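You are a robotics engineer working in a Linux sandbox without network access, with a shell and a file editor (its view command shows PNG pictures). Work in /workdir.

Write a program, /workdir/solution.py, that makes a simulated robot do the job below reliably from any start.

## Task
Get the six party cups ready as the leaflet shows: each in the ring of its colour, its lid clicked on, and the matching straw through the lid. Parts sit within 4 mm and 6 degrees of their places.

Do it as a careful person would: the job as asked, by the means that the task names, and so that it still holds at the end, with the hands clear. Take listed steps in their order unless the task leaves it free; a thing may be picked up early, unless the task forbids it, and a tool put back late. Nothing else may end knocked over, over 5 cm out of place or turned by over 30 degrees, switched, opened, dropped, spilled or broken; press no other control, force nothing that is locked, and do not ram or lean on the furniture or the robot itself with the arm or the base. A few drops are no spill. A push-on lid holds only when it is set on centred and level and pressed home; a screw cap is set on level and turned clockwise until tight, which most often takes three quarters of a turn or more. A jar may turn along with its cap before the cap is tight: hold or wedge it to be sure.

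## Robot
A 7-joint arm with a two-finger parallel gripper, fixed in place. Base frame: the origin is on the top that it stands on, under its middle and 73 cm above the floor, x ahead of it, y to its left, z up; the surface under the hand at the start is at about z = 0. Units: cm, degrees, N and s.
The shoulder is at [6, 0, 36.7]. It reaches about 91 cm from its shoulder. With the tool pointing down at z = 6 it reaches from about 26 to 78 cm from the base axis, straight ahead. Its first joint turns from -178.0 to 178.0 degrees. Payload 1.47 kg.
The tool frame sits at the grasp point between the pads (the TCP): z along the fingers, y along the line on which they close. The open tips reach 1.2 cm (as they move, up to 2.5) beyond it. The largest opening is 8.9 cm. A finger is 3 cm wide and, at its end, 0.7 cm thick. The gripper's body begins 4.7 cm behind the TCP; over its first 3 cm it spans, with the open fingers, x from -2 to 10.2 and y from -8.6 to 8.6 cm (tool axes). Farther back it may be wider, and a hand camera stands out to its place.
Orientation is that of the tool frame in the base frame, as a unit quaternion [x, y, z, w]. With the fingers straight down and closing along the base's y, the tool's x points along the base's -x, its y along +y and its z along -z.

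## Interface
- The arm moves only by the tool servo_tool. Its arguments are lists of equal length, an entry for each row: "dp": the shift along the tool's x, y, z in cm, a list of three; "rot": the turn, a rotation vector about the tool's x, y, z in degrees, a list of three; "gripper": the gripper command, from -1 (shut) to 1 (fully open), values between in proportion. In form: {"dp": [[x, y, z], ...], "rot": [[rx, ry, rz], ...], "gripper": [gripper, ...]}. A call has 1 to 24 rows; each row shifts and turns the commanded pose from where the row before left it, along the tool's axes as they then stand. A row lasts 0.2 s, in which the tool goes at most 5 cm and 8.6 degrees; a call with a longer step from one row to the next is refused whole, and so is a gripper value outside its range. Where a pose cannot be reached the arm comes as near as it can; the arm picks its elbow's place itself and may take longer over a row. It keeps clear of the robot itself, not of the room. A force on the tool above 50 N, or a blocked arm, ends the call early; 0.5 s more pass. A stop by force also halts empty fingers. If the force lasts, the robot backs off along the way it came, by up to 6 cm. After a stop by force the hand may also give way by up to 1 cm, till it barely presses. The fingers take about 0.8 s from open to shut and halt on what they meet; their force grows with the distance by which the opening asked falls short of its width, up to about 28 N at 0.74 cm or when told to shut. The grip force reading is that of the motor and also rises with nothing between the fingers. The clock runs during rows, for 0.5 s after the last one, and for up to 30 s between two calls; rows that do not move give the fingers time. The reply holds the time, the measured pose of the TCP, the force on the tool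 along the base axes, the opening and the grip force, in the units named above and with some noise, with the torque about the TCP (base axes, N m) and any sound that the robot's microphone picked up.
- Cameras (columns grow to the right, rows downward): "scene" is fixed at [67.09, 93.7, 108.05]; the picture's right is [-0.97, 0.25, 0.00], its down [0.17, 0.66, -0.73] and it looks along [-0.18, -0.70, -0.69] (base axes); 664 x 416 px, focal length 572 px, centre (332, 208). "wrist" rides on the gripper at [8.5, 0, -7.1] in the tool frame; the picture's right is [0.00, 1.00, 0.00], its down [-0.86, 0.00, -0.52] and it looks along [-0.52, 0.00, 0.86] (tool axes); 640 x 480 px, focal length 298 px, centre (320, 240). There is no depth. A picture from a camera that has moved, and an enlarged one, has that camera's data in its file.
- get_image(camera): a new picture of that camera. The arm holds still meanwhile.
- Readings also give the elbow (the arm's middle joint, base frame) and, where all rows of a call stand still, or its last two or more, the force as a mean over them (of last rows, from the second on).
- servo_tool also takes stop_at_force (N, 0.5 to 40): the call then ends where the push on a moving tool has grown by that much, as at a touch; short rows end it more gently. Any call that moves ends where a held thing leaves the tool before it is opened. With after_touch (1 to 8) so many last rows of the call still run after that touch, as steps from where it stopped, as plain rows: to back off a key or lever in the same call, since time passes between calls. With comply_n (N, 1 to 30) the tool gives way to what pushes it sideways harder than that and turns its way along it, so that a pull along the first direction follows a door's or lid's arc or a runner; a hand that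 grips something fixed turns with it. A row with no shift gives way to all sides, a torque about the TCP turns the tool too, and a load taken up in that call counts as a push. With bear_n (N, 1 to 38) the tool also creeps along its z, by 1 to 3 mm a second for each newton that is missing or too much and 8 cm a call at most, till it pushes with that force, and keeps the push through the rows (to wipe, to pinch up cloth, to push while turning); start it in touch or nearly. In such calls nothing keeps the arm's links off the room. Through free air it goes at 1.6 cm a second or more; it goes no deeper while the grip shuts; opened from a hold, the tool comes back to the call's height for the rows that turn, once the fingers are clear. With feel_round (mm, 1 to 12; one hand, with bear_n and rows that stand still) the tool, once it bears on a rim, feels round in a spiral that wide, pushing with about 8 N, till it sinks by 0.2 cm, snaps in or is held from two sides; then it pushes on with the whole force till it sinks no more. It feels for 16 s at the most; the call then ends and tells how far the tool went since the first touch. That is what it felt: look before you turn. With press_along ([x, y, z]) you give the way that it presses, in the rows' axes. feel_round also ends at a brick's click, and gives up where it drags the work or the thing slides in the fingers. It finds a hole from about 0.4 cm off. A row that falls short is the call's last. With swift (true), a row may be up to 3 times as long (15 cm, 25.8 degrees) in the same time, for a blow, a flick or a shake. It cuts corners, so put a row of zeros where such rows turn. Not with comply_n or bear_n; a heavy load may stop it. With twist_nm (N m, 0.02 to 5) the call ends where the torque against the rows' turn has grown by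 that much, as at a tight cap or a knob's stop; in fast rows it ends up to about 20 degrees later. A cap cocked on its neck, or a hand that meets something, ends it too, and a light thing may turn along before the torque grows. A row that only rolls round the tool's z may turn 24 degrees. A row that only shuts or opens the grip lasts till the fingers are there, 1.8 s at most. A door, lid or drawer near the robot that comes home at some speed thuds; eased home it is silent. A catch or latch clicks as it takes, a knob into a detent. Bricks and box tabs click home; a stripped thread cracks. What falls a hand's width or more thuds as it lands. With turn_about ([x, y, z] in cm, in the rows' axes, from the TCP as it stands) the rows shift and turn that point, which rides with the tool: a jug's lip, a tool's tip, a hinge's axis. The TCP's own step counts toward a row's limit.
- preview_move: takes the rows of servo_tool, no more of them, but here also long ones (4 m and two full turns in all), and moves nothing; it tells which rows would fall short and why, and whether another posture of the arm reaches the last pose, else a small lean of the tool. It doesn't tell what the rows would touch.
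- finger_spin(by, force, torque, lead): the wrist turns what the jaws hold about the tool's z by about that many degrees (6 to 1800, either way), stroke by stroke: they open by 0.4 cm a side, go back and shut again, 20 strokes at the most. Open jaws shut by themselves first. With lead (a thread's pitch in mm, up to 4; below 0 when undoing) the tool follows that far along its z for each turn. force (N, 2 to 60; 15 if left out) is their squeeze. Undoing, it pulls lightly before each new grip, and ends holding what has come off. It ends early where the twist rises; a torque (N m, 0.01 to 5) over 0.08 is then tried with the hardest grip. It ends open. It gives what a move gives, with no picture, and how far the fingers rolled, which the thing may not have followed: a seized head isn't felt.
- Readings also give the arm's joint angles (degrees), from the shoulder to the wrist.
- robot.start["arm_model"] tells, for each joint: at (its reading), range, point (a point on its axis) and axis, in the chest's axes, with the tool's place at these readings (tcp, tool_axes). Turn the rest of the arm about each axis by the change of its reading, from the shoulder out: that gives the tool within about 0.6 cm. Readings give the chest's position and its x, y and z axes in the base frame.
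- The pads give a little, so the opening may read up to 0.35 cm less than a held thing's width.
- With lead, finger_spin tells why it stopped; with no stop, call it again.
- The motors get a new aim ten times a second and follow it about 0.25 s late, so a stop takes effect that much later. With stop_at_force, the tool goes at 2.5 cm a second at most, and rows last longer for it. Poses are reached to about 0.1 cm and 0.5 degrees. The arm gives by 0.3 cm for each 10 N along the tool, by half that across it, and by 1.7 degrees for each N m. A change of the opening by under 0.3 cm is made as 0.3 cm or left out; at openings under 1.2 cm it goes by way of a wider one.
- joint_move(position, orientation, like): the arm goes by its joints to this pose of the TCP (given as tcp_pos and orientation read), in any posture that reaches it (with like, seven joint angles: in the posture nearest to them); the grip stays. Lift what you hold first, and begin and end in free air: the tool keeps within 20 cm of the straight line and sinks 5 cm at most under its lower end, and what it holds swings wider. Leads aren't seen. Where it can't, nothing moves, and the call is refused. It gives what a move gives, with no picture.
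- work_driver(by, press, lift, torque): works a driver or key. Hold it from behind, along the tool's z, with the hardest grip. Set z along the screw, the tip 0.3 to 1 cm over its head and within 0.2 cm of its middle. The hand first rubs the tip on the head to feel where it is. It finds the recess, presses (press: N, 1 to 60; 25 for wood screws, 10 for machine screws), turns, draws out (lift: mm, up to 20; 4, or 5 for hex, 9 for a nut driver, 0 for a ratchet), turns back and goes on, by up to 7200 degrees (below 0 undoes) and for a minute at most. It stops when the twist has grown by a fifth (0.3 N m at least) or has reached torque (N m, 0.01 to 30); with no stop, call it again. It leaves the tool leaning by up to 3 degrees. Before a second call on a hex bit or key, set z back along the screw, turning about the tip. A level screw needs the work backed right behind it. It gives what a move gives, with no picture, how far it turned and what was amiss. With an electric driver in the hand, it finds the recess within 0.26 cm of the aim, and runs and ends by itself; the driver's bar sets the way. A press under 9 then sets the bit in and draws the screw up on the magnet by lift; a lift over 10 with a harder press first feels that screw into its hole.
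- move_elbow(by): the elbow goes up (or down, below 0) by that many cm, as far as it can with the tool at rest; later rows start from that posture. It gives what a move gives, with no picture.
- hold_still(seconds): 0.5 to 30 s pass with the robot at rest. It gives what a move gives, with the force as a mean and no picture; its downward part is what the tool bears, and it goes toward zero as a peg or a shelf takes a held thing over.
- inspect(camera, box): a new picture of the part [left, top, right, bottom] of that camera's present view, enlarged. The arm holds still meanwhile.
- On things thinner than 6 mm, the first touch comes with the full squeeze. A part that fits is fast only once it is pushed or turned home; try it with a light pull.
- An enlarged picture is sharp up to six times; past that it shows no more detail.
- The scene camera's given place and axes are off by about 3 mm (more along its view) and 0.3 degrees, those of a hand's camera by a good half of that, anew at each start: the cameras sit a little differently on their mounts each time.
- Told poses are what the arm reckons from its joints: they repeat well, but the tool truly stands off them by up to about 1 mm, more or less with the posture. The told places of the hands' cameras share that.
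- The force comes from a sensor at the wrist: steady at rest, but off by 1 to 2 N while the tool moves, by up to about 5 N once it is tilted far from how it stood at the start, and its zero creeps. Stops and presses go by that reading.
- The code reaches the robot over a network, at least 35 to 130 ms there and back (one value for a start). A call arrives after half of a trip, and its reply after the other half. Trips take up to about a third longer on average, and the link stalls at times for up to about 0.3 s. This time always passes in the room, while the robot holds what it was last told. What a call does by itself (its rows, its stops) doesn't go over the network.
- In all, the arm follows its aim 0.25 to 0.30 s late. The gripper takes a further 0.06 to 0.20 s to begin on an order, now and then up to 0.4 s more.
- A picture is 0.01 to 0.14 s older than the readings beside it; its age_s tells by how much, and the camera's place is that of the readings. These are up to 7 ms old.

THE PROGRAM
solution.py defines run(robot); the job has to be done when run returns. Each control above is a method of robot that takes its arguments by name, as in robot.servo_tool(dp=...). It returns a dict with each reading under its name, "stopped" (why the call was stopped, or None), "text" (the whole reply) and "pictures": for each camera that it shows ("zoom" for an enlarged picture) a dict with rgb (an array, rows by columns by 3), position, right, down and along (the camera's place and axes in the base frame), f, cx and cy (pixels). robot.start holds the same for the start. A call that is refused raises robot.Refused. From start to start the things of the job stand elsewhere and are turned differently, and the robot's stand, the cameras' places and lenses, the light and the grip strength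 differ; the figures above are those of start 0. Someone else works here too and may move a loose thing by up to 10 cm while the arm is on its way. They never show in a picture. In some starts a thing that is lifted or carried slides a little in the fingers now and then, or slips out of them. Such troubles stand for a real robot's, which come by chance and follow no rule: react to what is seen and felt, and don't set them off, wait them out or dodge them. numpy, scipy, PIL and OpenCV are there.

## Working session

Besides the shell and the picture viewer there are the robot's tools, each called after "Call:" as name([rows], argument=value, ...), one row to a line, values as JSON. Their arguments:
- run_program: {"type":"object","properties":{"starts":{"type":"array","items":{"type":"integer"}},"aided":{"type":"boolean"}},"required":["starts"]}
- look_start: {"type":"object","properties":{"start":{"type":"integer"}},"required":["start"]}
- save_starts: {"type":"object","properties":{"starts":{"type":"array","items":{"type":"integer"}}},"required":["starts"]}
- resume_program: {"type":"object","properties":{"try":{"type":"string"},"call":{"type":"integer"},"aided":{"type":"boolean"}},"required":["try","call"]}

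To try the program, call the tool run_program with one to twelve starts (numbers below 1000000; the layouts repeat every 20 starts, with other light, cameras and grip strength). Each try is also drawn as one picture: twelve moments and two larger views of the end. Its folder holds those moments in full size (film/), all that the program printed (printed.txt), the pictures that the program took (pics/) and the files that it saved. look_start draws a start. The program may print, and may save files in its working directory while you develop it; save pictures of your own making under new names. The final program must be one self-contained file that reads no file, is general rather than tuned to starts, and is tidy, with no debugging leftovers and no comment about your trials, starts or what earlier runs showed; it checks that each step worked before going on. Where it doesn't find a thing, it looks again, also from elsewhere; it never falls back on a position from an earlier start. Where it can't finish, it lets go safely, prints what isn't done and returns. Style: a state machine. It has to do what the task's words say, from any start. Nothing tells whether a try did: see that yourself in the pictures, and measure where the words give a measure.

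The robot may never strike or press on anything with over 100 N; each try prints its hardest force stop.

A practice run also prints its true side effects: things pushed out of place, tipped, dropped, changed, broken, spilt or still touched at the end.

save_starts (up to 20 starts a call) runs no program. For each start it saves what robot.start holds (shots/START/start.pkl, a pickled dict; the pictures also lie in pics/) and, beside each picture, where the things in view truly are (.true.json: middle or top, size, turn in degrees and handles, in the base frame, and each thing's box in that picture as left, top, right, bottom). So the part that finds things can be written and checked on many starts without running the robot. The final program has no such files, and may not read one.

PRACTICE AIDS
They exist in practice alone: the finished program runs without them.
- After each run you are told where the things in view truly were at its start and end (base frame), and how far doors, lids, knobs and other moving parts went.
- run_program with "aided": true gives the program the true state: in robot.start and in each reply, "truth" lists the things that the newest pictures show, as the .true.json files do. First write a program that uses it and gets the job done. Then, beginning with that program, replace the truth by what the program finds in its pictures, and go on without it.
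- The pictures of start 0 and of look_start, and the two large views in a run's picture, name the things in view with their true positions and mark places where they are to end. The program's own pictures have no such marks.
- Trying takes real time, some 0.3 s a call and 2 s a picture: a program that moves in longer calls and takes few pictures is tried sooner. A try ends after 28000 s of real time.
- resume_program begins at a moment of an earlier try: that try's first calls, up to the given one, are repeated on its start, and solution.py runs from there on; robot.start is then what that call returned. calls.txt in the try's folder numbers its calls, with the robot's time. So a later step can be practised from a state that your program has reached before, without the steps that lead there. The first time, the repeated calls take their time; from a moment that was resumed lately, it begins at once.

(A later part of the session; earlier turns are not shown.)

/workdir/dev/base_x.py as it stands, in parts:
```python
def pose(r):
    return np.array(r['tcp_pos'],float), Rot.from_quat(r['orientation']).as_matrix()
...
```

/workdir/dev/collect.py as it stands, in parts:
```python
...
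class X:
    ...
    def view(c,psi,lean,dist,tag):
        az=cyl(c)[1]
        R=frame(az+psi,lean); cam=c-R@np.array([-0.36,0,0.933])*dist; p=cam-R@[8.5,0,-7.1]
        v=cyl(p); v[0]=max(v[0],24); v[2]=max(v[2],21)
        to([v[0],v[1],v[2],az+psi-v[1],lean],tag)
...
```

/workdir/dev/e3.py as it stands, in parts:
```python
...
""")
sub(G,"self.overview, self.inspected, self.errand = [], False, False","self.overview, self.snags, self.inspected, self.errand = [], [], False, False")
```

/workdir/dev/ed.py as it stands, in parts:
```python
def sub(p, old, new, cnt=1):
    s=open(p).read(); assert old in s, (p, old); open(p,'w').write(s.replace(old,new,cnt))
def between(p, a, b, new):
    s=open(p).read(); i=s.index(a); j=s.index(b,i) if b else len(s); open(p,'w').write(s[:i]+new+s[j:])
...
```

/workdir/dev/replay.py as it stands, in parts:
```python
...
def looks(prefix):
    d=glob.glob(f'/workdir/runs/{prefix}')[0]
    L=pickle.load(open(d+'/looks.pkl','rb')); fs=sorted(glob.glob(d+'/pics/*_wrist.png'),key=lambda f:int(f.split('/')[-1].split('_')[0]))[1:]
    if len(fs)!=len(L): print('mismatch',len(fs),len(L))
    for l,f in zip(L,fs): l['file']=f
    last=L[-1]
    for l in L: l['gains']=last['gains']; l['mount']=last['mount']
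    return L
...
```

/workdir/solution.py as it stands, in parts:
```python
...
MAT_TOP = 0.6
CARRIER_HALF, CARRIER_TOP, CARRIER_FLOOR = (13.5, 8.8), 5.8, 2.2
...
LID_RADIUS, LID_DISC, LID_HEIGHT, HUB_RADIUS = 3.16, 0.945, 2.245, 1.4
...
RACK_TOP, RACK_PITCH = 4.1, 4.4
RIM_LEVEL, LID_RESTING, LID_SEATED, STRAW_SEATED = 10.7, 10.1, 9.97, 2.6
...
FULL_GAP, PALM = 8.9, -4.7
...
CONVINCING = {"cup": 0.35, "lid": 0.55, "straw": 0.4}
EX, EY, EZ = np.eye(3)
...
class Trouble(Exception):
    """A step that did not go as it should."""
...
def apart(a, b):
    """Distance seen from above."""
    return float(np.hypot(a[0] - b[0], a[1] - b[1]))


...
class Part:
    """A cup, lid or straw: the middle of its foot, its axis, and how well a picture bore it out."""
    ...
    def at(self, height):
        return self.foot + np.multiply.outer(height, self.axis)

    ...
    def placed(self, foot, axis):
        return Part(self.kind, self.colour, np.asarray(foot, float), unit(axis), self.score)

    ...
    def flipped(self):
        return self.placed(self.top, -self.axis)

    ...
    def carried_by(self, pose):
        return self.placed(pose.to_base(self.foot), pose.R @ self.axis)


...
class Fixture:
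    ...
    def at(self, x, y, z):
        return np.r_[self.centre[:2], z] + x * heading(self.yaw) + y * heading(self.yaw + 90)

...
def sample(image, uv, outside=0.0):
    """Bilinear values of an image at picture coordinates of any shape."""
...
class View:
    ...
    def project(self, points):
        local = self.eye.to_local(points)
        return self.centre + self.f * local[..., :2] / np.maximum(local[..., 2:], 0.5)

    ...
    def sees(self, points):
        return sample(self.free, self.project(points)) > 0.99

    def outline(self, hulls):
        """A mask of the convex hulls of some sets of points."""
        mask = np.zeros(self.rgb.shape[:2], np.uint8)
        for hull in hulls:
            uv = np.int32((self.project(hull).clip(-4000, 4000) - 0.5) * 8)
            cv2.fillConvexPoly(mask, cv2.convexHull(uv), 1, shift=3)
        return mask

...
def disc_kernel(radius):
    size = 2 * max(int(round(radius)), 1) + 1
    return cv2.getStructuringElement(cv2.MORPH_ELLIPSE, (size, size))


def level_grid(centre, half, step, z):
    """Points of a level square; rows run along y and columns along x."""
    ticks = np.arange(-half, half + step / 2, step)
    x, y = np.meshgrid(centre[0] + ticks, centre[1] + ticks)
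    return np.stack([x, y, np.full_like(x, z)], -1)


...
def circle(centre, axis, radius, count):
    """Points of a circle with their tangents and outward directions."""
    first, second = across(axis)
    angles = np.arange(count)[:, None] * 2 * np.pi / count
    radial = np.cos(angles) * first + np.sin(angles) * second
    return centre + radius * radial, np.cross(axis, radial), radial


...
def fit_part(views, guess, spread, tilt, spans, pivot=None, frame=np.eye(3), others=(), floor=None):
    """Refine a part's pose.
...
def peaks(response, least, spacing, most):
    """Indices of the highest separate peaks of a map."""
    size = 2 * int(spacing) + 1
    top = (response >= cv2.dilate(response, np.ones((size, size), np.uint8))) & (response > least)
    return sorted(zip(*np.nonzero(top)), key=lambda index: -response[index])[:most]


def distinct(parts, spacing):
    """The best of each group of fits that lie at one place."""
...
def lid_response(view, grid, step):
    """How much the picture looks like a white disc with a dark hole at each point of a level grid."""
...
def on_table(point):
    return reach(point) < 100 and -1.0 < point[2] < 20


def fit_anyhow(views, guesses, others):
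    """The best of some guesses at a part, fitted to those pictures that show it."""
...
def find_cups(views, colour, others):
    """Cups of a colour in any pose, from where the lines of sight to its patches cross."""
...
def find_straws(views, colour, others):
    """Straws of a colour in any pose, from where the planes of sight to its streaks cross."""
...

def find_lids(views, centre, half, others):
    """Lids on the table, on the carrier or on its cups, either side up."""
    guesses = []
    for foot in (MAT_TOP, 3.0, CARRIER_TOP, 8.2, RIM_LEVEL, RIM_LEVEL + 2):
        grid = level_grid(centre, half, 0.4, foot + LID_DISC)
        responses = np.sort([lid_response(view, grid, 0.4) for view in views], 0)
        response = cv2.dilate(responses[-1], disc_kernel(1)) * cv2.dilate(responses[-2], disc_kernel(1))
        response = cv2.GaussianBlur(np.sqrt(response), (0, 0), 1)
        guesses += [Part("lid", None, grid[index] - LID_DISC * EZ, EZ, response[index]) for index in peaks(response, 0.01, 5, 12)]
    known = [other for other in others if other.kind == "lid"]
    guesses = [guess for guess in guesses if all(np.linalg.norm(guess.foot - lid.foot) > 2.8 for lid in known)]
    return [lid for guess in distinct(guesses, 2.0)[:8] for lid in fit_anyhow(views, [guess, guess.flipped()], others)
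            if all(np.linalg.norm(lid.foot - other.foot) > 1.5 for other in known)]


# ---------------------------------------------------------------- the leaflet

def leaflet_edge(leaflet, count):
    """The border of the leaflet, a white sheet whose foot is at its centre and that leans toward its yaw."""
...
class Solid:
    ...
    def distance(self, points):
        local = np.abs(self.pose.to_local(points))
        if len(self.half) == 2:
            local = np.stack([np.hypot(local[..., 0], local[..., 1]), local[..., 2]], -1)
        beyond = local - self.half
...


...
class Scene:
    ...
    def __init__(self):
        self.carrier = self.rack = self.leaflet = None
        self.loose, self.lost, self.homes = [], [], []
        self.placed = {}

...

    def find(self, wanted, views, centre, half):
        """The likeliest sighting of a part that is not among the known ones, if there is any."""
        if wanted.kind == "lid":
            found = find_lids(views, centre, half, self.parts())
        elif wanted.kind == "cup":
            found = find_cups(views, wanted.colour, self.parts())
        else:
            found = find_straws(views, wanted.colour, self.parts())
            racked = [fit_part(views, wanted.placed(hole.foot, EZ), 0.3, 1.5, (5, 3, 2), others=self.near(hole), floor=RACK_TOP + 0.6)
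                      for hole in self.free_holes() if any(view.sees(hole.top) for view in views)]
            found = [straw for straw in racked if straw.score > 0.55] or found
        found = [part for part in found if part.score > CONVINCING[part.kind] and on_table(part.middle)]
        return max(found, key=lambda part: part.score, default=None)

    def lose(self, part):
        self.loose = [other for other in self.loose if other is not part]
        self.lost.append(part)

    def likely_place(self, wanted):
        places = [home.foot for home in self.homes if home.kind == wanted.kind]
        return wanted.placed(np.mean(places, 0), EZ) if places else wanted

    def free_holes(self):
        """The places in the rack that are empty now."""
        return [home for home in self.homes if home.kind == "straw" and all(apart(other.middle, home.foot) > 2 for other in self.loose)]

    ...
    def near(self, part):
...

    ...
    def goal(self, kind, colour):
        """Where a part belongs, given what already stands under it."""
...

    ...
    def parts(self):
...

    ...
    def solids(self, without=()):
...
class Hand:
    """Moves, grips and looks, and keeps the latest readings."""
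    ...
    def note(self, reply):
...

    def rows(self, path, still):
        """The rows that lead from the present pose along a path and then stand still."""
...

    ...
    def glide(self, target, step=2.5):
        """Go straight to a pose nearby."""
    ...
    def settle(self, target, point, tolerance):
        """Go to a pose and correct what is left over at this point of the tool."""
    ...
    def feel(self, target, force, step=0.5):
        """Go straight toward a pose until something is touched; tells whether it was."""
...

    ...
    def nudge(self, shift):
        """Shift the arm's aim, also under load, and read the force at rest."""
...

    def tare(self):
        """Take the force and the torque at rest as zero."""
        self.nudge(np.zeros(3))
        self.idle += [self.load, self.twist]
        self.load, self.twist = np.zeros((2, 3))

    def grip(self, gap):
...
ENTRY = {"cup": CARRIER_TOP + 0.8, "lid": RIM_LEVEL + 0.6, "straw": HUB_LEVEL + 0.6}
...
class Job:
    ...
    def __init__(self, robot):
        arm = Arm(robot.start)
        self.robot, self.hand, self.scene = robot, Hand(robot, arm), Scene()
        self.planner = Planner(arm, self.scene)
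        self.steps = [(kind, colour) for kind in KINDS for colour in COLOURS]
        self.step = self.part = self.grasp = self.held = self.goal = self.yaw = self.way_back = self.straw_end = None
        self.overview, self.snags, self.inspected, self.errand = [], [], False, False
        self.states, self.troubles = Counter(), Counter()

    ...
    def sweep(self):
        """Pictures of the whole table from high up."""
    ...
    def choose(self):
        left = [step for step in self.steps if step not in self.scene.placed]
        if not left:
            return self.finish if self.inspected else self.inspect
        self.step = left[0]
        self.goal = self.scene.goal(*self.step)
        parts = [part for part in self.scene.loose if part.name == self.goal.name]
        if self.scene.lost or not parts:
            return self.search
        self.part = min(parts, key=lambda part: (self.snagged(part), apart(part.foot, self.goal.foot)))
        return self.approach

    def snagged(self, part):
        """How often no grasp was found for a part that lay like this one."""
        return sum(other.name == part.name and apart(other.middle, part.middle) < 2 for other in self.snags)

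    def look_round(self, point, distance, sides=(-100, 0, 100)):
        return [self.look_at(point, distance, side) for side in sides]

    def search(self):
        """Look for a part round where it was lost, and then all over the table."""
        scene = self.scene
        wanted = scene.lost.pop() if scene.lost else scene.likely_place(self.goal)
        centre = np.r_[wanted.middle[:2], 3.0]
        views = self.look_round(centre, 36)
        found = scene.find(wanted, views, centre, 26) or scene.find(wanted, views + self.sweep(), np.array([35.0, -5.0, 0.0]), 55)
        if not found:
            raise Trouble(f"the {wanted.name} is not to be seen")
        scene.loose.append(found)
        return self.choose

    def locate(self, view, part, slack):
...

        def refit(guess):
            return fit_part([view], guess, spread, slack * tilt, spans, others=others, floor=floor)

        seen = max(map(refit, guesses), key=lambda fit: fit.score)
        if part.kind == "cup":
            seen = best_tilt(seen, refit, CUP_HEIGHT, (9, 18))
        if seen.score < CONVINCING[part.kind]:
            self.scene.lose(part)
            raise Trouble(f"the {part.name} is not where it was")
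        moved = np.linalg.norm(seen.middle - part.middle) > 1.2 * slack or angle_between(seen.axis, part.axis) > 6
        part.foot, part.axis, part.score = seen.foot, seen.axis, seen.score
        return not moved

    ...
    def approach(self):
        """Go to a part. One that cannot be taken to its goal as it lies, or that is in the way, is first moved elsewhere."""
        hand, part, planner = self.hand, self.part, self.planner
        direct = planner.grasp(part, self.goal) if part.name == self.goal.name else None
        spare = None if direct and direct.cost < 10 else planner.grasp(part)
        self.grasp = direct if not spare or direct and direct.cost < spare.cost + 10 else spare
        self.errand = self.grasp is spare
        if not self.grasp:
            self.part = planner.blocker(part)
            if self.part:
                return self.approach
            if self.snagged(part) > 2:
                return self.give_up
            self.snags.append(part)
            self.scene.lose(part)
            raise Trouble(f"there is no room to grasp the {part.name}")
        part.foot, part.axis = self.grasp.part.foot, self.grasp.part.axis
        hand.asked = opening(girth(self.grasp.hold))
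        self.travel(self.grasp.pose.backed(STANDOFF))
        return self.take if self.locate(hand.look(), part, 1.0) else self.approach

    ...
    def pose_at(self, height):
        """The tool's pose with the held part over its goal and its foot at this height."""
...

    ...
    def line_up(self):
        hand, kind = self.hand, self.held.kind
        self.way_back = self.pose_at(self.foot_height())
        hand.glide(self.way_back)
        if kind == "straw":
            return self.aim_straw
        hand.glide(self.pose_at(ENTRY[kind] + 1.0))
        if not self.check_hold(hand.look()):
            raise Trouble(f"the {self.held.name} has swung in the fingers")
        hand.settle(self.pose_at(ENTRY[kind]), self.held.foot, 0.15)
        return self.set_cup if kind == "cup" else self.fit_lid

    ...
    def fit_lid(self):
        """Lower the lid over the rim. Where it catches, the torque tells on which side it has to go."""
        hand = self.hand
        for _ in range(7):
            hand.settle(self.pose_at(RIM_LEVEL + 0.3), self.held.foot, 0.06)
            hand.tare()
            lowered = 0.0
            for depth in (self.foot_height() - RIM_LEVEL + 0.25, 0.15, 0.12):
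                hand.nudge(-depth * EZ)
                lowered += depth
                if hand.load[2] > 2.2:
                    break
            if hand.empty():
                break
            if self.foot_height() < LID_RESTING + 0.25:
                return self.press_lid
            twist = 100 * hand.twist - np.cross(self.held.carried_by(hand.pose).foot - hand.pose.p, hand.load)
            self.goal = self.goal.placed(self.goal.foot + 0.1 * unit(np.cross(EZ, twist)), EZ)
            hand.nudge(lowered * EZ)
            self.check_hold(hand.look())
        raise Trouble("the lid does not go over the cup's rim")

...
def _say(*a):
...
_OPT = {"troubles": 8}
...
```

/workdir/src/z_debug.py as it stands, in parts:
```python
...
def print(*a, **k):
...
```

View /workdir/runs/032_start237/film.png

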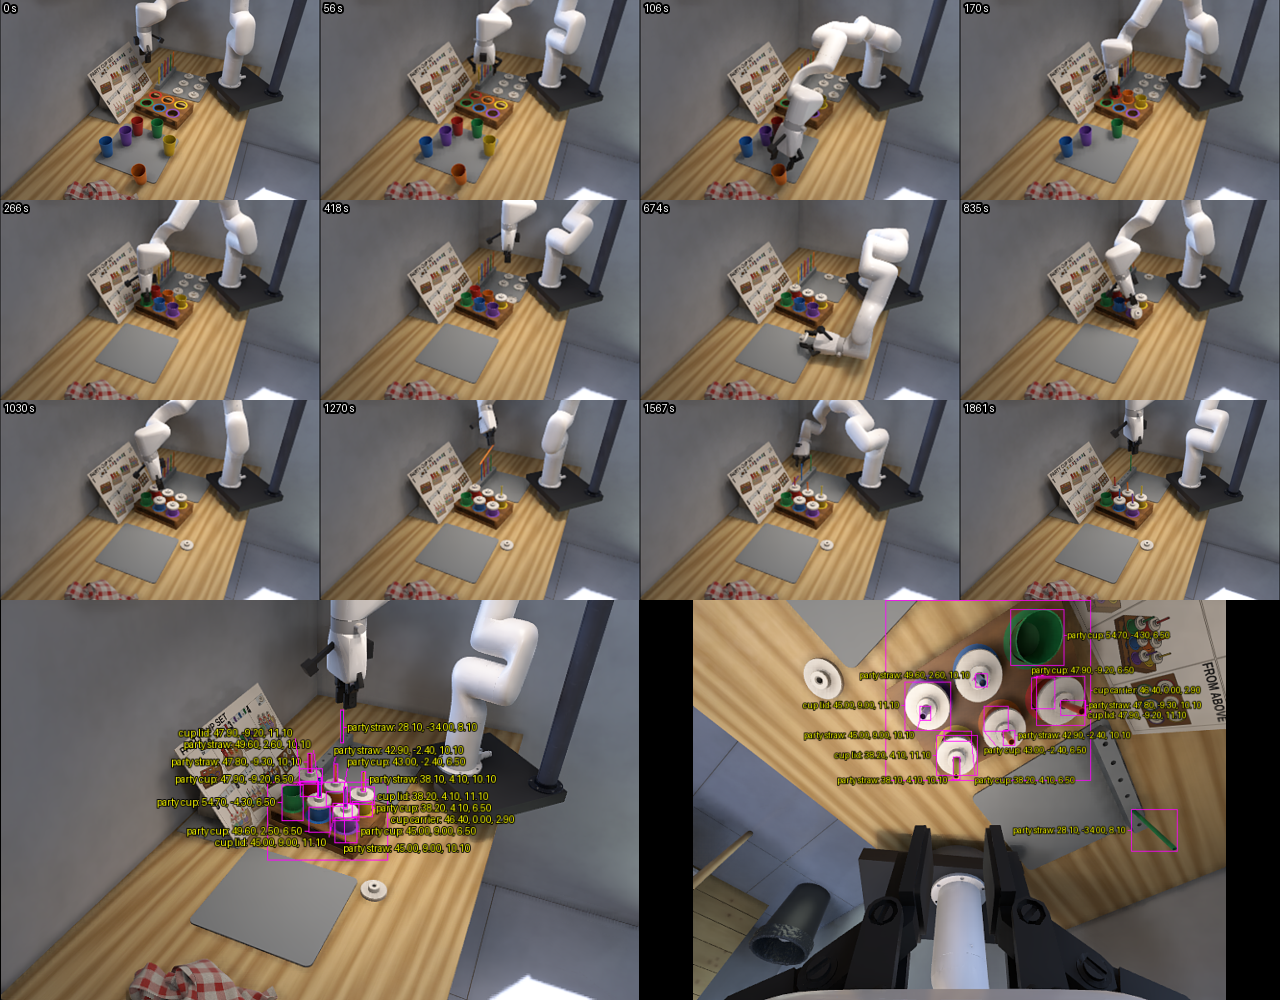

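```bash
cd /workdir/dev; python3 - <<'E'
import pickle, numpy as np
np.set_printoptions(precision=2,suppress=True)
L=pickle.load(open('/workdir/runs/032_start237/looks.pkl','rb'))
for l in L:
    if 455<=l['n']<=600:
        print(l['n'], l['state'], [(np.array(t['centre']), t['tilt']) for t in l['truth'] if t['name']=='cup lid' and t['centre'][0]>30])
print({k:v['foot'] for k,v in L[-1]['placed'].items()})
E
```

```text
457 recover [(array([38.2,  4.3, 11.1]), 0), (array([47.8, -9.1, 11.1]), 0)]
461 search [(array([38.2,  4.3, 11.1]), 0), (array([47.8, -9.1, 11.1]), 0)]
464 search [(array([38.2,  4.3, 11.1]), 0), (array([47.8, -9.1, 11.1]), 0)]
467 search [(array([38.2,  4.3, 11.1]), 0), (array([47.8, -9.1, 11.1]), 0)]
473 search [(array([38.2,  4.3, 11.1]), 0), (array([47.8, -9.1, 11.1]), 0)]
476 search [(array([38.2,  4.3, 11.1]), 0), (array([47.8, -9.1, 11.1]), 0)]
479 search [(array([38.2,  4.3, 11.1]), 0), (array([47.8, -9.1, 11.1]), 0)]
485 search [(array([38.2,  4.3, 11.1]), 0), (array([47.8, -9.1, 11.1]), 0)]
488 search [(array([38.2,  4.3, 11.1]), 0), (array([47.8, -9.1, 11.1]), 0)]
491 search [(array([38.2,  4.3, 11.1]), 0), (array([47.8, -9.1, 11.1]), 0)]
498 approach [(array([38.2,  4.3, 11.1]), 0), (array([47.8, -9.1, 11.1]), 0)]
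501 take [(array([38.2,  4.3, 11.1]), 0), (array([47.8, -9.1, 11.1]), 0)]
509 carry [(array([38.2,  4.3, 11.1]), 0), (array([47.8, -9.1, 11.1]), 0), (array([42.7,  9.5, 16. ]), 0)]
512 line_up [(array([38.2,  4.3, 11.1]), 0), (array([47.8, -9.1, 11.1]), 0), (array([45.2,  9.2, 13.5]), 0)]
521 fit_lid [(array([38.2,  4.2, 11.1]), 0), (array([47.8, -9.1, 11.1]), 0), (array([45.1,  9.2, 12.1]), 6)]
529 fit_lid [(array([38.2,  4.2, 11.1]), 0), (array([47.8, -9.1, 11.1]), 0), (array([45.2,  9.1, 12.2]), 8)]
537 fit_lid [(array([38.2,  4.2, 11.1]), 0), (array([47.8, -9.1, 11.1]), 0), (array([45.3,  9.2, 12.1]), 8)]
545 fit_lid [(array([38.2,  4.2, 11.1]), 0), (array([47.8, -9.2, 11.1]), 0), (array([45.2,  9.3, 12.2]), 5)]
553 fit_lid [(array([38.2,  4.2, 11.1]), 0), (array([47.8, -9.2, 11.1]), 0), (array([45.2,  9.4, 12.2]), 4)]
563 fit_lid [(array([38.2,  4.1, 11.1]), 0), (array([47.8, -9.2, 11.1]), 0), (array([45.2,  9.4, 12.8]), 2)]
571 fit_lid [(array([38.2,  4.1, 11.1]), 0), (array([47.9, -9.2, 11.1]), 0), (array([45.2,  9.4, 12.2]), 3)]
573 recover [(array([38.2,  4.1, 11.1]), 0), (array([47.9, -9.2, 11.1]), 0), (array([44.8,  8.9, 15.8]), 26)]
576 carry [(array([38.2,  4.1, 11.1]), 0), (array([47.9, -9.2, 11.1]), 0), (array([43. , 13. , 16.1]), 0)]
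579 line_up [(array([38.2,  4.1, 11.1]), 0), (array([47.9, -9.2, 11.1]), 0), (array([45. ,  8.9, 13.4]), 0)]
592 release [(array([38.2,  4.1, 11.1]), 0), (array([47.9, -9.2, 11.1]), 0), (array([45. ,  9. , 11.1]), 0)]
597 approach [(array([38.2,  4.1, 11.1]), 0), (array([47.9, -9.2, 11.1]), 0), (array([45. ,  9. , 11.1]), 0)]
600 take [(array([38.2,  4.1, 11.1]), 0), (array([47.9, -9.2, 11.1]), 0), (array([45. ,  9. , 11.1]), 0)]
{('cup', 'yellow'): array([38.44,  3.95,  2.14]), ('cup', 'orange'): array([43.22, -2.34,  2.12]), ('cup', 'red'): array([47.99, -9.17,  2.12]), ('cup', 'purple'): array([44.96,  8.95,  2.14]), ('cup', 'blue'): array([50.01,  2.45,  2.11]), ('cup', 'green'): array([54.82, -4.39,  2.16]), ('lid', 'yellow'): array([38.18,  4.07, 10.03]), ('lid', 'orange'): array([43.04, -2.37, 10.09]), ('lid', 'red'): array([47.81, -9.23, 10.03]), ('lid', 'purple'): array([44.98,  8.99, 10.  ]), ('lid', 'blue'): array([49.63,  2.49, 10.04]), ('straw', 'yellow'): array([39.09,  3.77,  2.13]), ('straw', 'orange'): array([43.11, -2.36,  2.41]), ('straw', 'red'): array([47.86, -9.14,  2.55]), ('straw', 'purple'): array([45.2 ,  8.61,  2.29]), ('straw', 'blue'): array([49.67,  2.52,  2.7 ])}
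```

```bash
cd /workdir; cat dev/ed.py dev/mk.sh dev/replay.py; cp -r src src_w7
```

```text
def sub(p, old, new, cnt=1):
    s=open(p).read(); assert old in s, (p, old); open(p,'w').write(s.replace(old,new,cnt))
def between(p, a, b, new):
    s=open(p).read(); i=s.index(a); j=s.index(b,i) if b else len(s); open(p,'w').write(s[:i]+new+s[j:])
A,B,C,D,E,F,G,Z=['/workdir/src/'+n for n in ('a_head.py','b_view.py','c_parts.py','d_plan.py','e_scene.py','f_hand.py','g_job.py','z_debug.py')]
#!/bin/bash
# mk.sh "dict(...)" hookfile : dev build with options and a hook
/workdir/build.sh >/dev/null; echo "_OPT.update($1)" >> /workdir/solution.py; [ -n "$2" ] && cat /workdir/dev/$2 >> /workdir/solution.py; python3 -m py_compile /workdir/solution.py && echo built
from load import *
class FakeHand:
    def __init__(s,gap): s.gap=gap
def looks(prefix):
    d=glob.glob(f'/workdir/runs/{prefix}')[0]
    L=pickle.load(open(d+'/looks.pkl','rb')); fs=sorted(glob.glob(d+'/pics/*_wrist.png'),key=lambda f:int(f.split('/')[-1].split('_')[0]))[1:]
    if len(fs)!=len(L): print('mismatch',len(fs),len(L))
    for l,f in zip(L,fs): l['file']=f
    last=L[-1]
    for l in L: l['gains']=last['gains']; l['mount']=last['mount']
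    return L
def view_of(l):
    cam=Camera(); cam.gains,cam.mount=l['gains'],l['mount']
    return View(loadpic(l['file']),Pose(*l['tool']),l['gap'],cam)
def job_of(l):
    j=Job.__new__(Job); j.scene=sc=Scene(); j.hand=FakeHand(l['gap']); j.step=l['step']
    sc.carrier,sc.rack,sc.leaflet=[f and Fixture(**f) for f in l['fixtures']]
    sc.loose=[Part(**p) for p in l['loose']]; sc.placed={k:Part(**p) for k,p in l['placed'].items()}
    j.held=l['held'] and Part(**l['held'])
    return j
def true_err(l,part):
    name={"cup":"party cup","lid":"cup lid","straw":"party straw"}[part.kind]
    ts=[t for t in l['truth'] if t['name']==name]
    if not ts: return np.full(3,np.nan),-1
    t=min(ts,key=lambda t:np.linalg.norm(part.middle-t['centre'])); return part.middle-t['centre'],t['tilt']
def hits(view,part,size=420,span=2,text='',half=None):
    """crop with the model's edge points: green where borne out, red where not"""
    c=view.project(part.middle); half=half or view.scale(part.middle)*max(part.length*0.55,4.6); k=size/2/half
    M=np.float32([[k,0,size/2-k*(c[0]-.5)-.5],[0,k,size/2-k*(c[1]-.5)-.5]])
    im=cv2.warpAffine(np.uint8(np.clip(view.rgb,0,1)**0.7*255),M,(size,size),flags=cv2.INTER_CUBIC)
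    for e in part_edges(view,part):
        t,n,w,u=find_edge(view,e,span); uv=view.project(e.points); miss=np.abs(np.sum((uv-t)*n,1))
        for a,b,c2,m in zip(uv,w,u,miss):
            if c2: cv2.circle(im,tuple(np.int32(np.clip((a-c)*k+size/2-0.5,-5000,5000)*16)),18,(0,255,255) if b>0.5 and m<1.25 else (255,255,255) if m<1.25 and b>0.1 else (255,0,255),-1,cv2.LINE_AA,4)
    cv2.putText(im,text,(3,12),0,0.4,(255,255,0),1)
    return im
```

```bash
cd /workdir/dev; cat > /tmp/e1.py <<'E'
from ed import *
# lids: known lids do not vote
between(C,'def find_lids(','\n\n# ---------------------------------------------------------------- the leaflet','''def find_lids(views, centre, half, others):
    """Lids on the table, on the carrier or on its cups, either side up, apart from the known ones."""
    known = [other for other in others if other.kind == "lid"]
    hubs = [circle(lid.at(LID_DISC), lid.axis, HUB_RADIUS, 12)[0] for lid in known]
    unknown = [np.float32(1 - view.outline(hubs)) for view in views]
    guesses = []
    for foot in (MAT_TOP, 3.0, CARRIER_TOP, 8.2, RIM_LEVEL, RIM_LEVEL + 2):
        grid = level_grid(centre, half, 0.4, foot + LID_DISC)
        responses = np.sort([lid_response(view, grid, 0.4) * sample(mask, view.project(grid)) for view, mask in zip(views, unknown)], 0)
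        response = cv2.dilate(responses[-1], disc_kernel(1)) * cv2.dilate(responses[-2], disc_kernel(1))
        response = cv2.GaussianBlur(np.sqrt(response), (0, 0), 1)
        guesses += [Part("lid", None, grid[index] - LID_DISC * EZ, EZ, response[index]) for index in peaks(response, 0.01, 5, 12)]
    return [lid for guess in distinct(guesses, 2.0)[:8] for lid in fit_anyhow(views, [guess, guess.flipped()], others)
            if all(np.linalg.norm(lid.foot - other.foot) > 1.5 for other in known)]
''')
between(E,'    def find(self','    def lose(self','''    def find(self, wanted, views, centre, half):
        """The likeliest sighting of a part that is not among the known ones, if there is any."""
        if wanted.kind == "lid":
            found = find_lids(views, centre, half, self.parts())
        elif wanted.kind == "cup":
            found = find_cups(views, wanted.colour, self.parts())
        else:
            found = find_straws(views, wanted.colour, self.parts()) + fit_anyhow(views, [wanted], self.parts())
            racked = [fit_part(views, wanted.placed(hole.foot, EZ), 0.3, 1.5, (5, 3, 2), others=self.near(hole), floor=RACK_TOP + 0.6)
                      for hole in self.free_holes() if any(view.sees(hole.top) for view in views)]
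            found = [straw for straw in racked if straw.score > 0.55] or found
        found = [part for part in found if part.score > CONVINCING[part.kind] and on_table(part.middle)
                 and min(solid.distance(part.middle) for solid in self.solids()) > -0.8]
        return max(found, key=lambda part: part.score - 0.15 * self.doubts(part), default=None)

    def doubt(self, part):
        """Take a part as lost that could not be seen or grasped where it was thought to be."""
        self.doubted.append(part)
        self.lose(part)

    def doubts(self, part):
        return sum(other.name == part.name and apart(other.middle, part.middle) < 2 for other in self.doubted)

''')
sub(E,'self.loose, self.lost, self.homes = [], [], []','self.loose, self.lost, self.doubted, self.homes = [], [], [], []')
sub(G,'self.overview, self.snags, self.inspected, self.errand = [], [], False, False','self.overview, self.inspected, self.errand = [], False, False')
sub(G,'(self.snagged(part), apart','(self.scene.doubts(part), apart')
between(G,'    def snagged(','    def look_round(','')
sub(G,'''        found = scene.find(wanted, views, centre, 26) or scene.find(wanted, views + self.sweep(), np.array([35.0, -5.0, 0.0]), 55)
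''','''        found = scene.find(wanted, views, centre, 26)
        if not found or scene.doubts(found):
            found = scene.find(wanted, views + self.sweep(), np.array([35.0, -5.0, 0.0]), 55) or found
''')
sub(G,'''            self.scene.lose(part)
            raise Trouble(f"the {part.name} is not where it was")''','''            self.scene.doubt(part)
            raise Trouble(f"the {part.name} is not where it was")''')
sub(G,'''            if self.snagged(part) > 2:
                return self.give_up
            self.snags.append(part)
            self.scene.lose(part)
''','''            if self.scene.doubts(part) > 2:
                return self.give_up
            self.scene.doubt(part)
''')
# guarded descents
sub(F,'''        """Take the force and the torque at rest as zero."""
        self.nudge(np.zeros(3))
        self.idle += [self.load, self.twist]
        self.load, self.twist = np.zeros((2, 3))
''','''        """Take the force and the torque at rest as zero; tells by how much the force had changed."""
        self.nudge(np.zeros(3))
        change = float(np.linalg.norm(self.load))
        self.idle += [self.load, self.twist]
        self.load, self.twist = np.zeros((2, 3))
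        return change
''')
sub(G,'''        hand.glide(self.pose_at(ENTRY[kind] + 1.0))
        if not self.check_hold''','''        if hand.feel(self.pose_at(ENTRY[kind] + 1.0), 6.0):
            raise Trouble(f"something lies under the {self.held.name}")
        if not self.check_hold''')
sub(G,'''        hand = self.hand
        for _ in range(7):
            hand.settle(self.pose_at(RIM_LEVEL + 0.3), self.held.foot, 0.06)
            hand.tare()
''','''        hand = self.hand
        hand.tare()
        for _ in range(7):
            hand.settle(self.pose_at(RIM_LEVEL + 0.3), self.held.foot, 0.06)
            if hand.tare() > 3.0:
                raise Trouble("something lies on the cup")
''')
E
python3 /tmp/e1.py 2>&1 || (cd /workdir/dev; PYTHONPATH=. python3 /tmp/e1.py)
cat > hook_late.py <<'E'
def _hooks(job):
    rng = np.random.default_rng(int(abs(job.hand.behind_eye.p[0] * 1e3 + job.hand.pose.p[0] * 1e3)) + _OPT.get("seed", 0)); old = Hand.servo; done = set(); near = {}
    def servo(self, path, still=1, **options):
        if job.held and not options and not job.errand and job.held.kind in _OPT["drop"] and job.step not in done and _G.get("state") in ("carry", "line_up"):
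            near.setdefault(job.step, rng.uniform(*_OPT.get("range", (1, 14))))
            d = np.array([apart(job.held.carried_by(path[i]).middle, job.goal.foot) for i in range(len(path.p))])
            if d.min() < near[job.step]:
                done.add(job.step); k = int(np.argmax(d < near[job.step])); rows = self.rows(path[:k + 3], 1)
                rows["gripper"][k:] = [2 * (self.width + 1.2) / FULL_GAP - 1] * (len(rows["gripper"]) - k)
                self.note(self.robot.servo_tool(**rows)); _say("   DROP", job.step, _G["state"], "from", job.held.carried_by(path[k]).foot)
                self.robot.hold_still(seconds=1.5); old(self, self.pose[None], 0); self.stopped, self.dropped = "injected", True
                return
        return old(self, path, still, **options)
    Hand.servo = servo
E
./mk.sh 'dict(troubles=45,steps=12,drop=("lid",),range=(1,13))' hook_late.py; grep -n "snag" ../solution.py; df -h /workdir | tail -1
```

```text
Traceback (most recent call last):
  File "/tmp/e1.py", line 1, in <module>
    from ed import *
ModuleNotFoundError: No module named 'ed'
built
/dev/vda        252G  1.7G   80G   3% /
```

Call:
run_program(starts=[237,200,205,212], aided=true)

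```text
start 237: the program ran to its end; ended at 1502 s after 925 calls; force stops 0; side effects: none; picture: runs/033_start237/film.png
truly, at the start (base frame, cm): cup carrier middle [46.3, 0.1, 2.9], turned 126.0 degrees; party cup middle [64.6, 11.8, 4.9], turned 60.0 degrees; party straw middle [34.4, -28.1, 8.1], turned -136.0 degrees; party cup middle [72.1, 39.6, 4.6], turned -6.0 degrees; party straw middle [24.9, -37.3, 8.1], turned -136.0 degrees; party cup middle [55.1, 29.2, 4.9], turned 168.0 degrees; party straw middle [40.8, -22.0, 8.1], turned -136.0 degrees; party cup middle [56.2, 16.6, 4.9], turned 156.0 degrees; party straw middle [28.1, -34.2, 8.1], turned -136.0 degrees; party cup middle [81.4, 20.0, 4.9], turned 116.0 degrees; party straw middle [37.6, -25.1, 8.1], turned -136.0 degrees; party cup middle [71.6, 16.4, 4.9], turned 49.0 degrees; party straw middle [31.3, -31.2, 8.1], turned -136.0 degrees; cup lid middle [24.4, -7.3, 1.7], turned -136.0 degrees; cup lid middle [17.6, -13.8, 1.7], turned -136.0 degrees; cup lid middle [10.8, -20.3, 1.7], turned -136.0 degrees
truly, at the end (base frame, cm): cup carrier middle [46.4, 0.1, 2.9], turned 126.0 degrees; party cup middle [47.7, -9.1, 6.5], turned 27.0 degrees; party straw middle [34.7, -28.4, 8.1], turned -137.0 degrees; party cup middle [42.8, -2.2, 6.5], turned 55.0 degrees; party straw middle [25.0, -37.3, 8.1], turned -137.0 degrees; party cup middle [38.1, 4.2, 6.5], turned 143.0 degrees; party straw middle [41.2, -22.5, 8.1], turned -137.0 degrees; party cup middle [54.5, -4.1, 6.5], turned 123.0 degrees; party straw middle [28.2, -34.3, 8.1], turned -137.0 degrees; party cup middle [49.7, 2.5, 6.5], turned -169.0 degrees; party straw middle [38.0, -25.4, 8.1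], turned -137.0 degrees; party cup middle [45.0, 9.2, 6.5], turned 150.0 degrees; party straw middle [31.5, -31.4, 8.1], turned -137.0 degrees; cup lid middle [45.0, 9.2, 11.1], turned 126.0 degrees; cup lid middle [42.8, -2.2, 11.1], turned -123.0 degrees; cup lid middle [49.7, 2.5, 11.1], turned -49.0 degrees
Not done: yellow straw, orange straw, red straw, purple straw, blue straw, green straw.

start 200: the program ran to its end; ended at 1249 s after 754 calls; force stops 0; side effects: none; picture: runs/033_start200/film.png
truly, at the start (base frame, cm): cup carrier middle [37.7, -2.4, 2.9], turned 148.0 degrees; party cup middle [50.6, 10.5, 4.9], turned -115.0 degrees; party straw middle [26.4, -34.2, 8.1], turned -138.0 degrees; party cup middle [52.1, 30.2, 4.6], turned 2.0 degrees; party straw middle [16.5, -43.0, 8.1], turned -138.0 degrees; party cup middle [73.8, 10.2, 4.9], turned 5.0 degrees; party straw middle [33.0, -28.4, 8.1], turned -138.0 degrees; party cup middle [42.8, 21.3, 4.6], turned -49.0 degrees; party straw middle [19.8, -40.1, 8.1], turned -138.0 degrees; party cup middle [73.0, 24.9, 4.6], turned 8.0 degrees; party straw middle [29.7, -31.3, 8.1], turned -138.0 degrees; party cup middle [67.5, 1.9, 4.9], turned 37.0 degrees; party straw middle [23.1, -37.2, 8.1], turned -138.0 degrees; cup lid middle [17.1, -13.0, 1.7], turned -138.0 degrees; cup lid middle [10.1, -19.3, 1.7], turned -138.0 degrees; cup lid middle [3.1, -25.5, 1.7], turned -138.0 degrees
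truly, at the end (base frame, cm): cup carrier middle [37.7, -2.4, 2.9], turned 148.0 degrees; party cup middle [42.4, -10.5, 6.5], turned -146.0 degrees; party straw middle [26.4, -34.2, 8.1], turned -138.0 degrees; party cup middle [35.6, -6.1, 6.5], turned -50.0 degrees; party straw middle [16.5, -43.0, 8.1], turned -138.0 degrees; party cup middle [28.5, -1.9, 6.5], turned 102.0 degrees; party straw middle [33.0, -28.4, 8.1], turned -138.0 degrees; party cup middle [46.9, -3.4, 6.5], turned -161.0 degrees; party straw middle [19.8, -40.1, 8.1], turned -138.0 degrees; party cup middle [39.8, 1.2, 6.5], turned 91.0 degrees; party straw middle [29.7, -31.3, 8.1], turned -138.0 degrees; party cup middle [32.9, 5.5, 6.5], turned 82.0 degrees; party straw middle [23.1, -37.2, 8.1], turned -138.0 degrees; cup lid middle [42.4, -10.5, 11.1], turned -117.0 degrees; cup lid middle [35.6, -6.1, 11.1], turned -28.0 degrees; cup lid middle [32.9, 5.5, 11.1], turned -29.0 degrees
Not done: green lid, yellow straw, orange straw, red straw, purple straw, blue straw, green straw.

start 205: the program ran to its end; ended at 1790 s after 1054 calls; force stops 0; side effects: none; picture: runs/033_start205/film.png
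truly, at the start (base frame, cm): cup carrier middle [35.4, -9.9, 2.9], turned -135.0 degrees; party cup middle [67.4, -0.9, 4.6], turned -102.0 degrees; party straw middle [23.8, -38.4, 8.1], turned -135.0 degrees; party cup middle [53.6, 0.2, 4.9], turned 21.0 degrees; party straw middle [14.5, -47.7, 8.1], turned -135.0 degrees; party cup middle [45.7, 23.6, 4.6], turned 135.0 degrees; party straw middle [30.1, -32.2, 8.1], turned -135.0 degrees; party cup middle [60.5, 10.1, 4.9], turned 125.0 degrees; party straw middle [17.6, -44.6, 8.1], turned -135.0 degrees; party cup middle [71.8, 9.4, 4.9], turned 27.0 degrees; party straw middle [26.9, -35.3, 8.1], turned -135.0 degrees; party cup middle [49.1, 12.9, 4.9], turned -140.0 degrees; party straw middle [20.7, -41.5, 8.1], turned -135.0 degrees; cup lid middle [13.4, -17.7, 1.7], turned -135.0 degrees; cup lid middle [6.7, -24.4, 1.7], turned -135.0 degrees; cup lid middle [0.1, -31.0, 1.7], turned -135.0 degrees
truly, at the end (base frame, cm): cup carrier middle [35.4, -9.9, 2.9], turned -135.0 degrees; party cup middle [44.1, -7.0, 6.5], turned -18.0 degrees; party straw middle [23.8, -38.4, 8.1], turned -135.0 degrees; party cup middle [38.4, -12.9, 6.5], turned 43.0 degrees; party straw middle [14.5, -47.7, 8.1], turned -135.0 degrees; party cup middle [32.4, -18.8, 6.5], turned 67.0 degrees; party straw middle [30.1, -32.2, 8.1], turned -135.0 degrees; party cup middle [38.3, -1.2, 6.5], turned 111.0 degrees; party straw middle [17.6, -44.6, 8.1], turned -135.0 degrees; party cup middle [32.4, -6.9, 6.5], turned 110.0 degrees; party straw middle [26.9, -35.3, 8.1], turned -135.0 degrees; party cup middle [26.5, -12.8, 6.5], turned 79.0 degrees; party straw middle [20.7, -41.5, 8.1], turned -135.0 degrees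; cup lid middle [32.4, -18.8, 11.1], turned -108.0 degrees; cup lid middle [44.1, -7.0, 11.1], turned 13.0 degrees; cup lid middle [32.4, -6.9, 11.1], turned -170.0 degrees
Not done: green lid, yellow straw, orange straw, red straw, purple straw, blue straw, green straw.

start 212: the program ran to its end; ended at 1052 s after 635 calls; force stops 0; side effects: none; picture: runs/033_start212/film.png
truly, at the start (base frame, cm): cup carrier middle [44.3, 1.6, 2.9], turned -139.0 degrees; party cup middle [52.4, 29.4, 4.9], turned -42.0 degrees; party straw middle [34.4, -27.8, 8.1], turned -135.0 degrees; party cup middle [73.2, 12.6, 4.9], turned -129.0 degrees; party straw middle [25.1, -37.1, 8.1], turned -135.0 degrees; party cup middle [63.4, 26.7, 4.9], turned -5.0 degrees; party straw middle [40.7, -21.6, 8.1], turned -135.0 degrees; party cup middle [59.2, 36.5, 4.9], turned -130.0 degrees; party straw middle [28.2, -34.0, 8.1], turned -135.0 degrees; party cup middle [55.8, 18.4, 4.9], turned 39.0 degrees; party straw middle [37.5, -24.7, 8.1], turned -135.0 degrees; party cup middle [82.7, 21.0, 4.9], turned -20.0 degrees; party straw middle [31.3, -30.9, 8.1], turned -135.0 degrees; cup lid middle [24.0, -7.1, 1.7], turned -135.0 degrees; cup lid middle [17.3, -13.8, 1.7], turned -135.0 degrees; cup lid middle [10.7, -20.4, 1.7], turned -135.0 degrees
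truly, at the end (base frame, cm): cup carrier middle [44.3, 1.6, 2.9], turned -139.0 degrees; party cup middle [53.3, 4.0, 6.5], turned -64.0 degrees; party straw middle [34.4, -27.8, 8.1], turned -135.0 degrees; party cup middle [47.1, -1.5, 6.5], turned 112.0 degrees; party straw middle [25.1, -37.1, 8.1], turned -135.0 degrees; party cup middle [40.8, -6.9, 6.5], turned -45.0 degrees; party straw middle [40.7, -21.6, 8.1], turned -135.0 degrees; party cup middle [47.7, 10.2, 6.5], turned -165.0 degrees; party straw middle [28.2, -34.0, 8.1], turned -135.0 degrees; party cup middle [41.3, 4.8, 6.5], turned 16.0 degrees; party straw middle [37.5, -24.7, 8.1], turned -135.0 degrees; party cup middle [35.1, -0.7, 6.5], turned -122.0 degrees; party straw middle [31.3, -30.9, 8.1], turned -135.0 degrees; cup lid middle [47.1, -1.5, 11.1], turned 164.0 degrees; cup lid middle [53.3, 4.0, 11.1], turned -129.0 degrees; cup lid middle [35.1, -0.7, 11.1], turned -13.0 degrees
Not done: green lid, yellow straw, orange straw, red straw, purple straw, blue straw, green straw.
```

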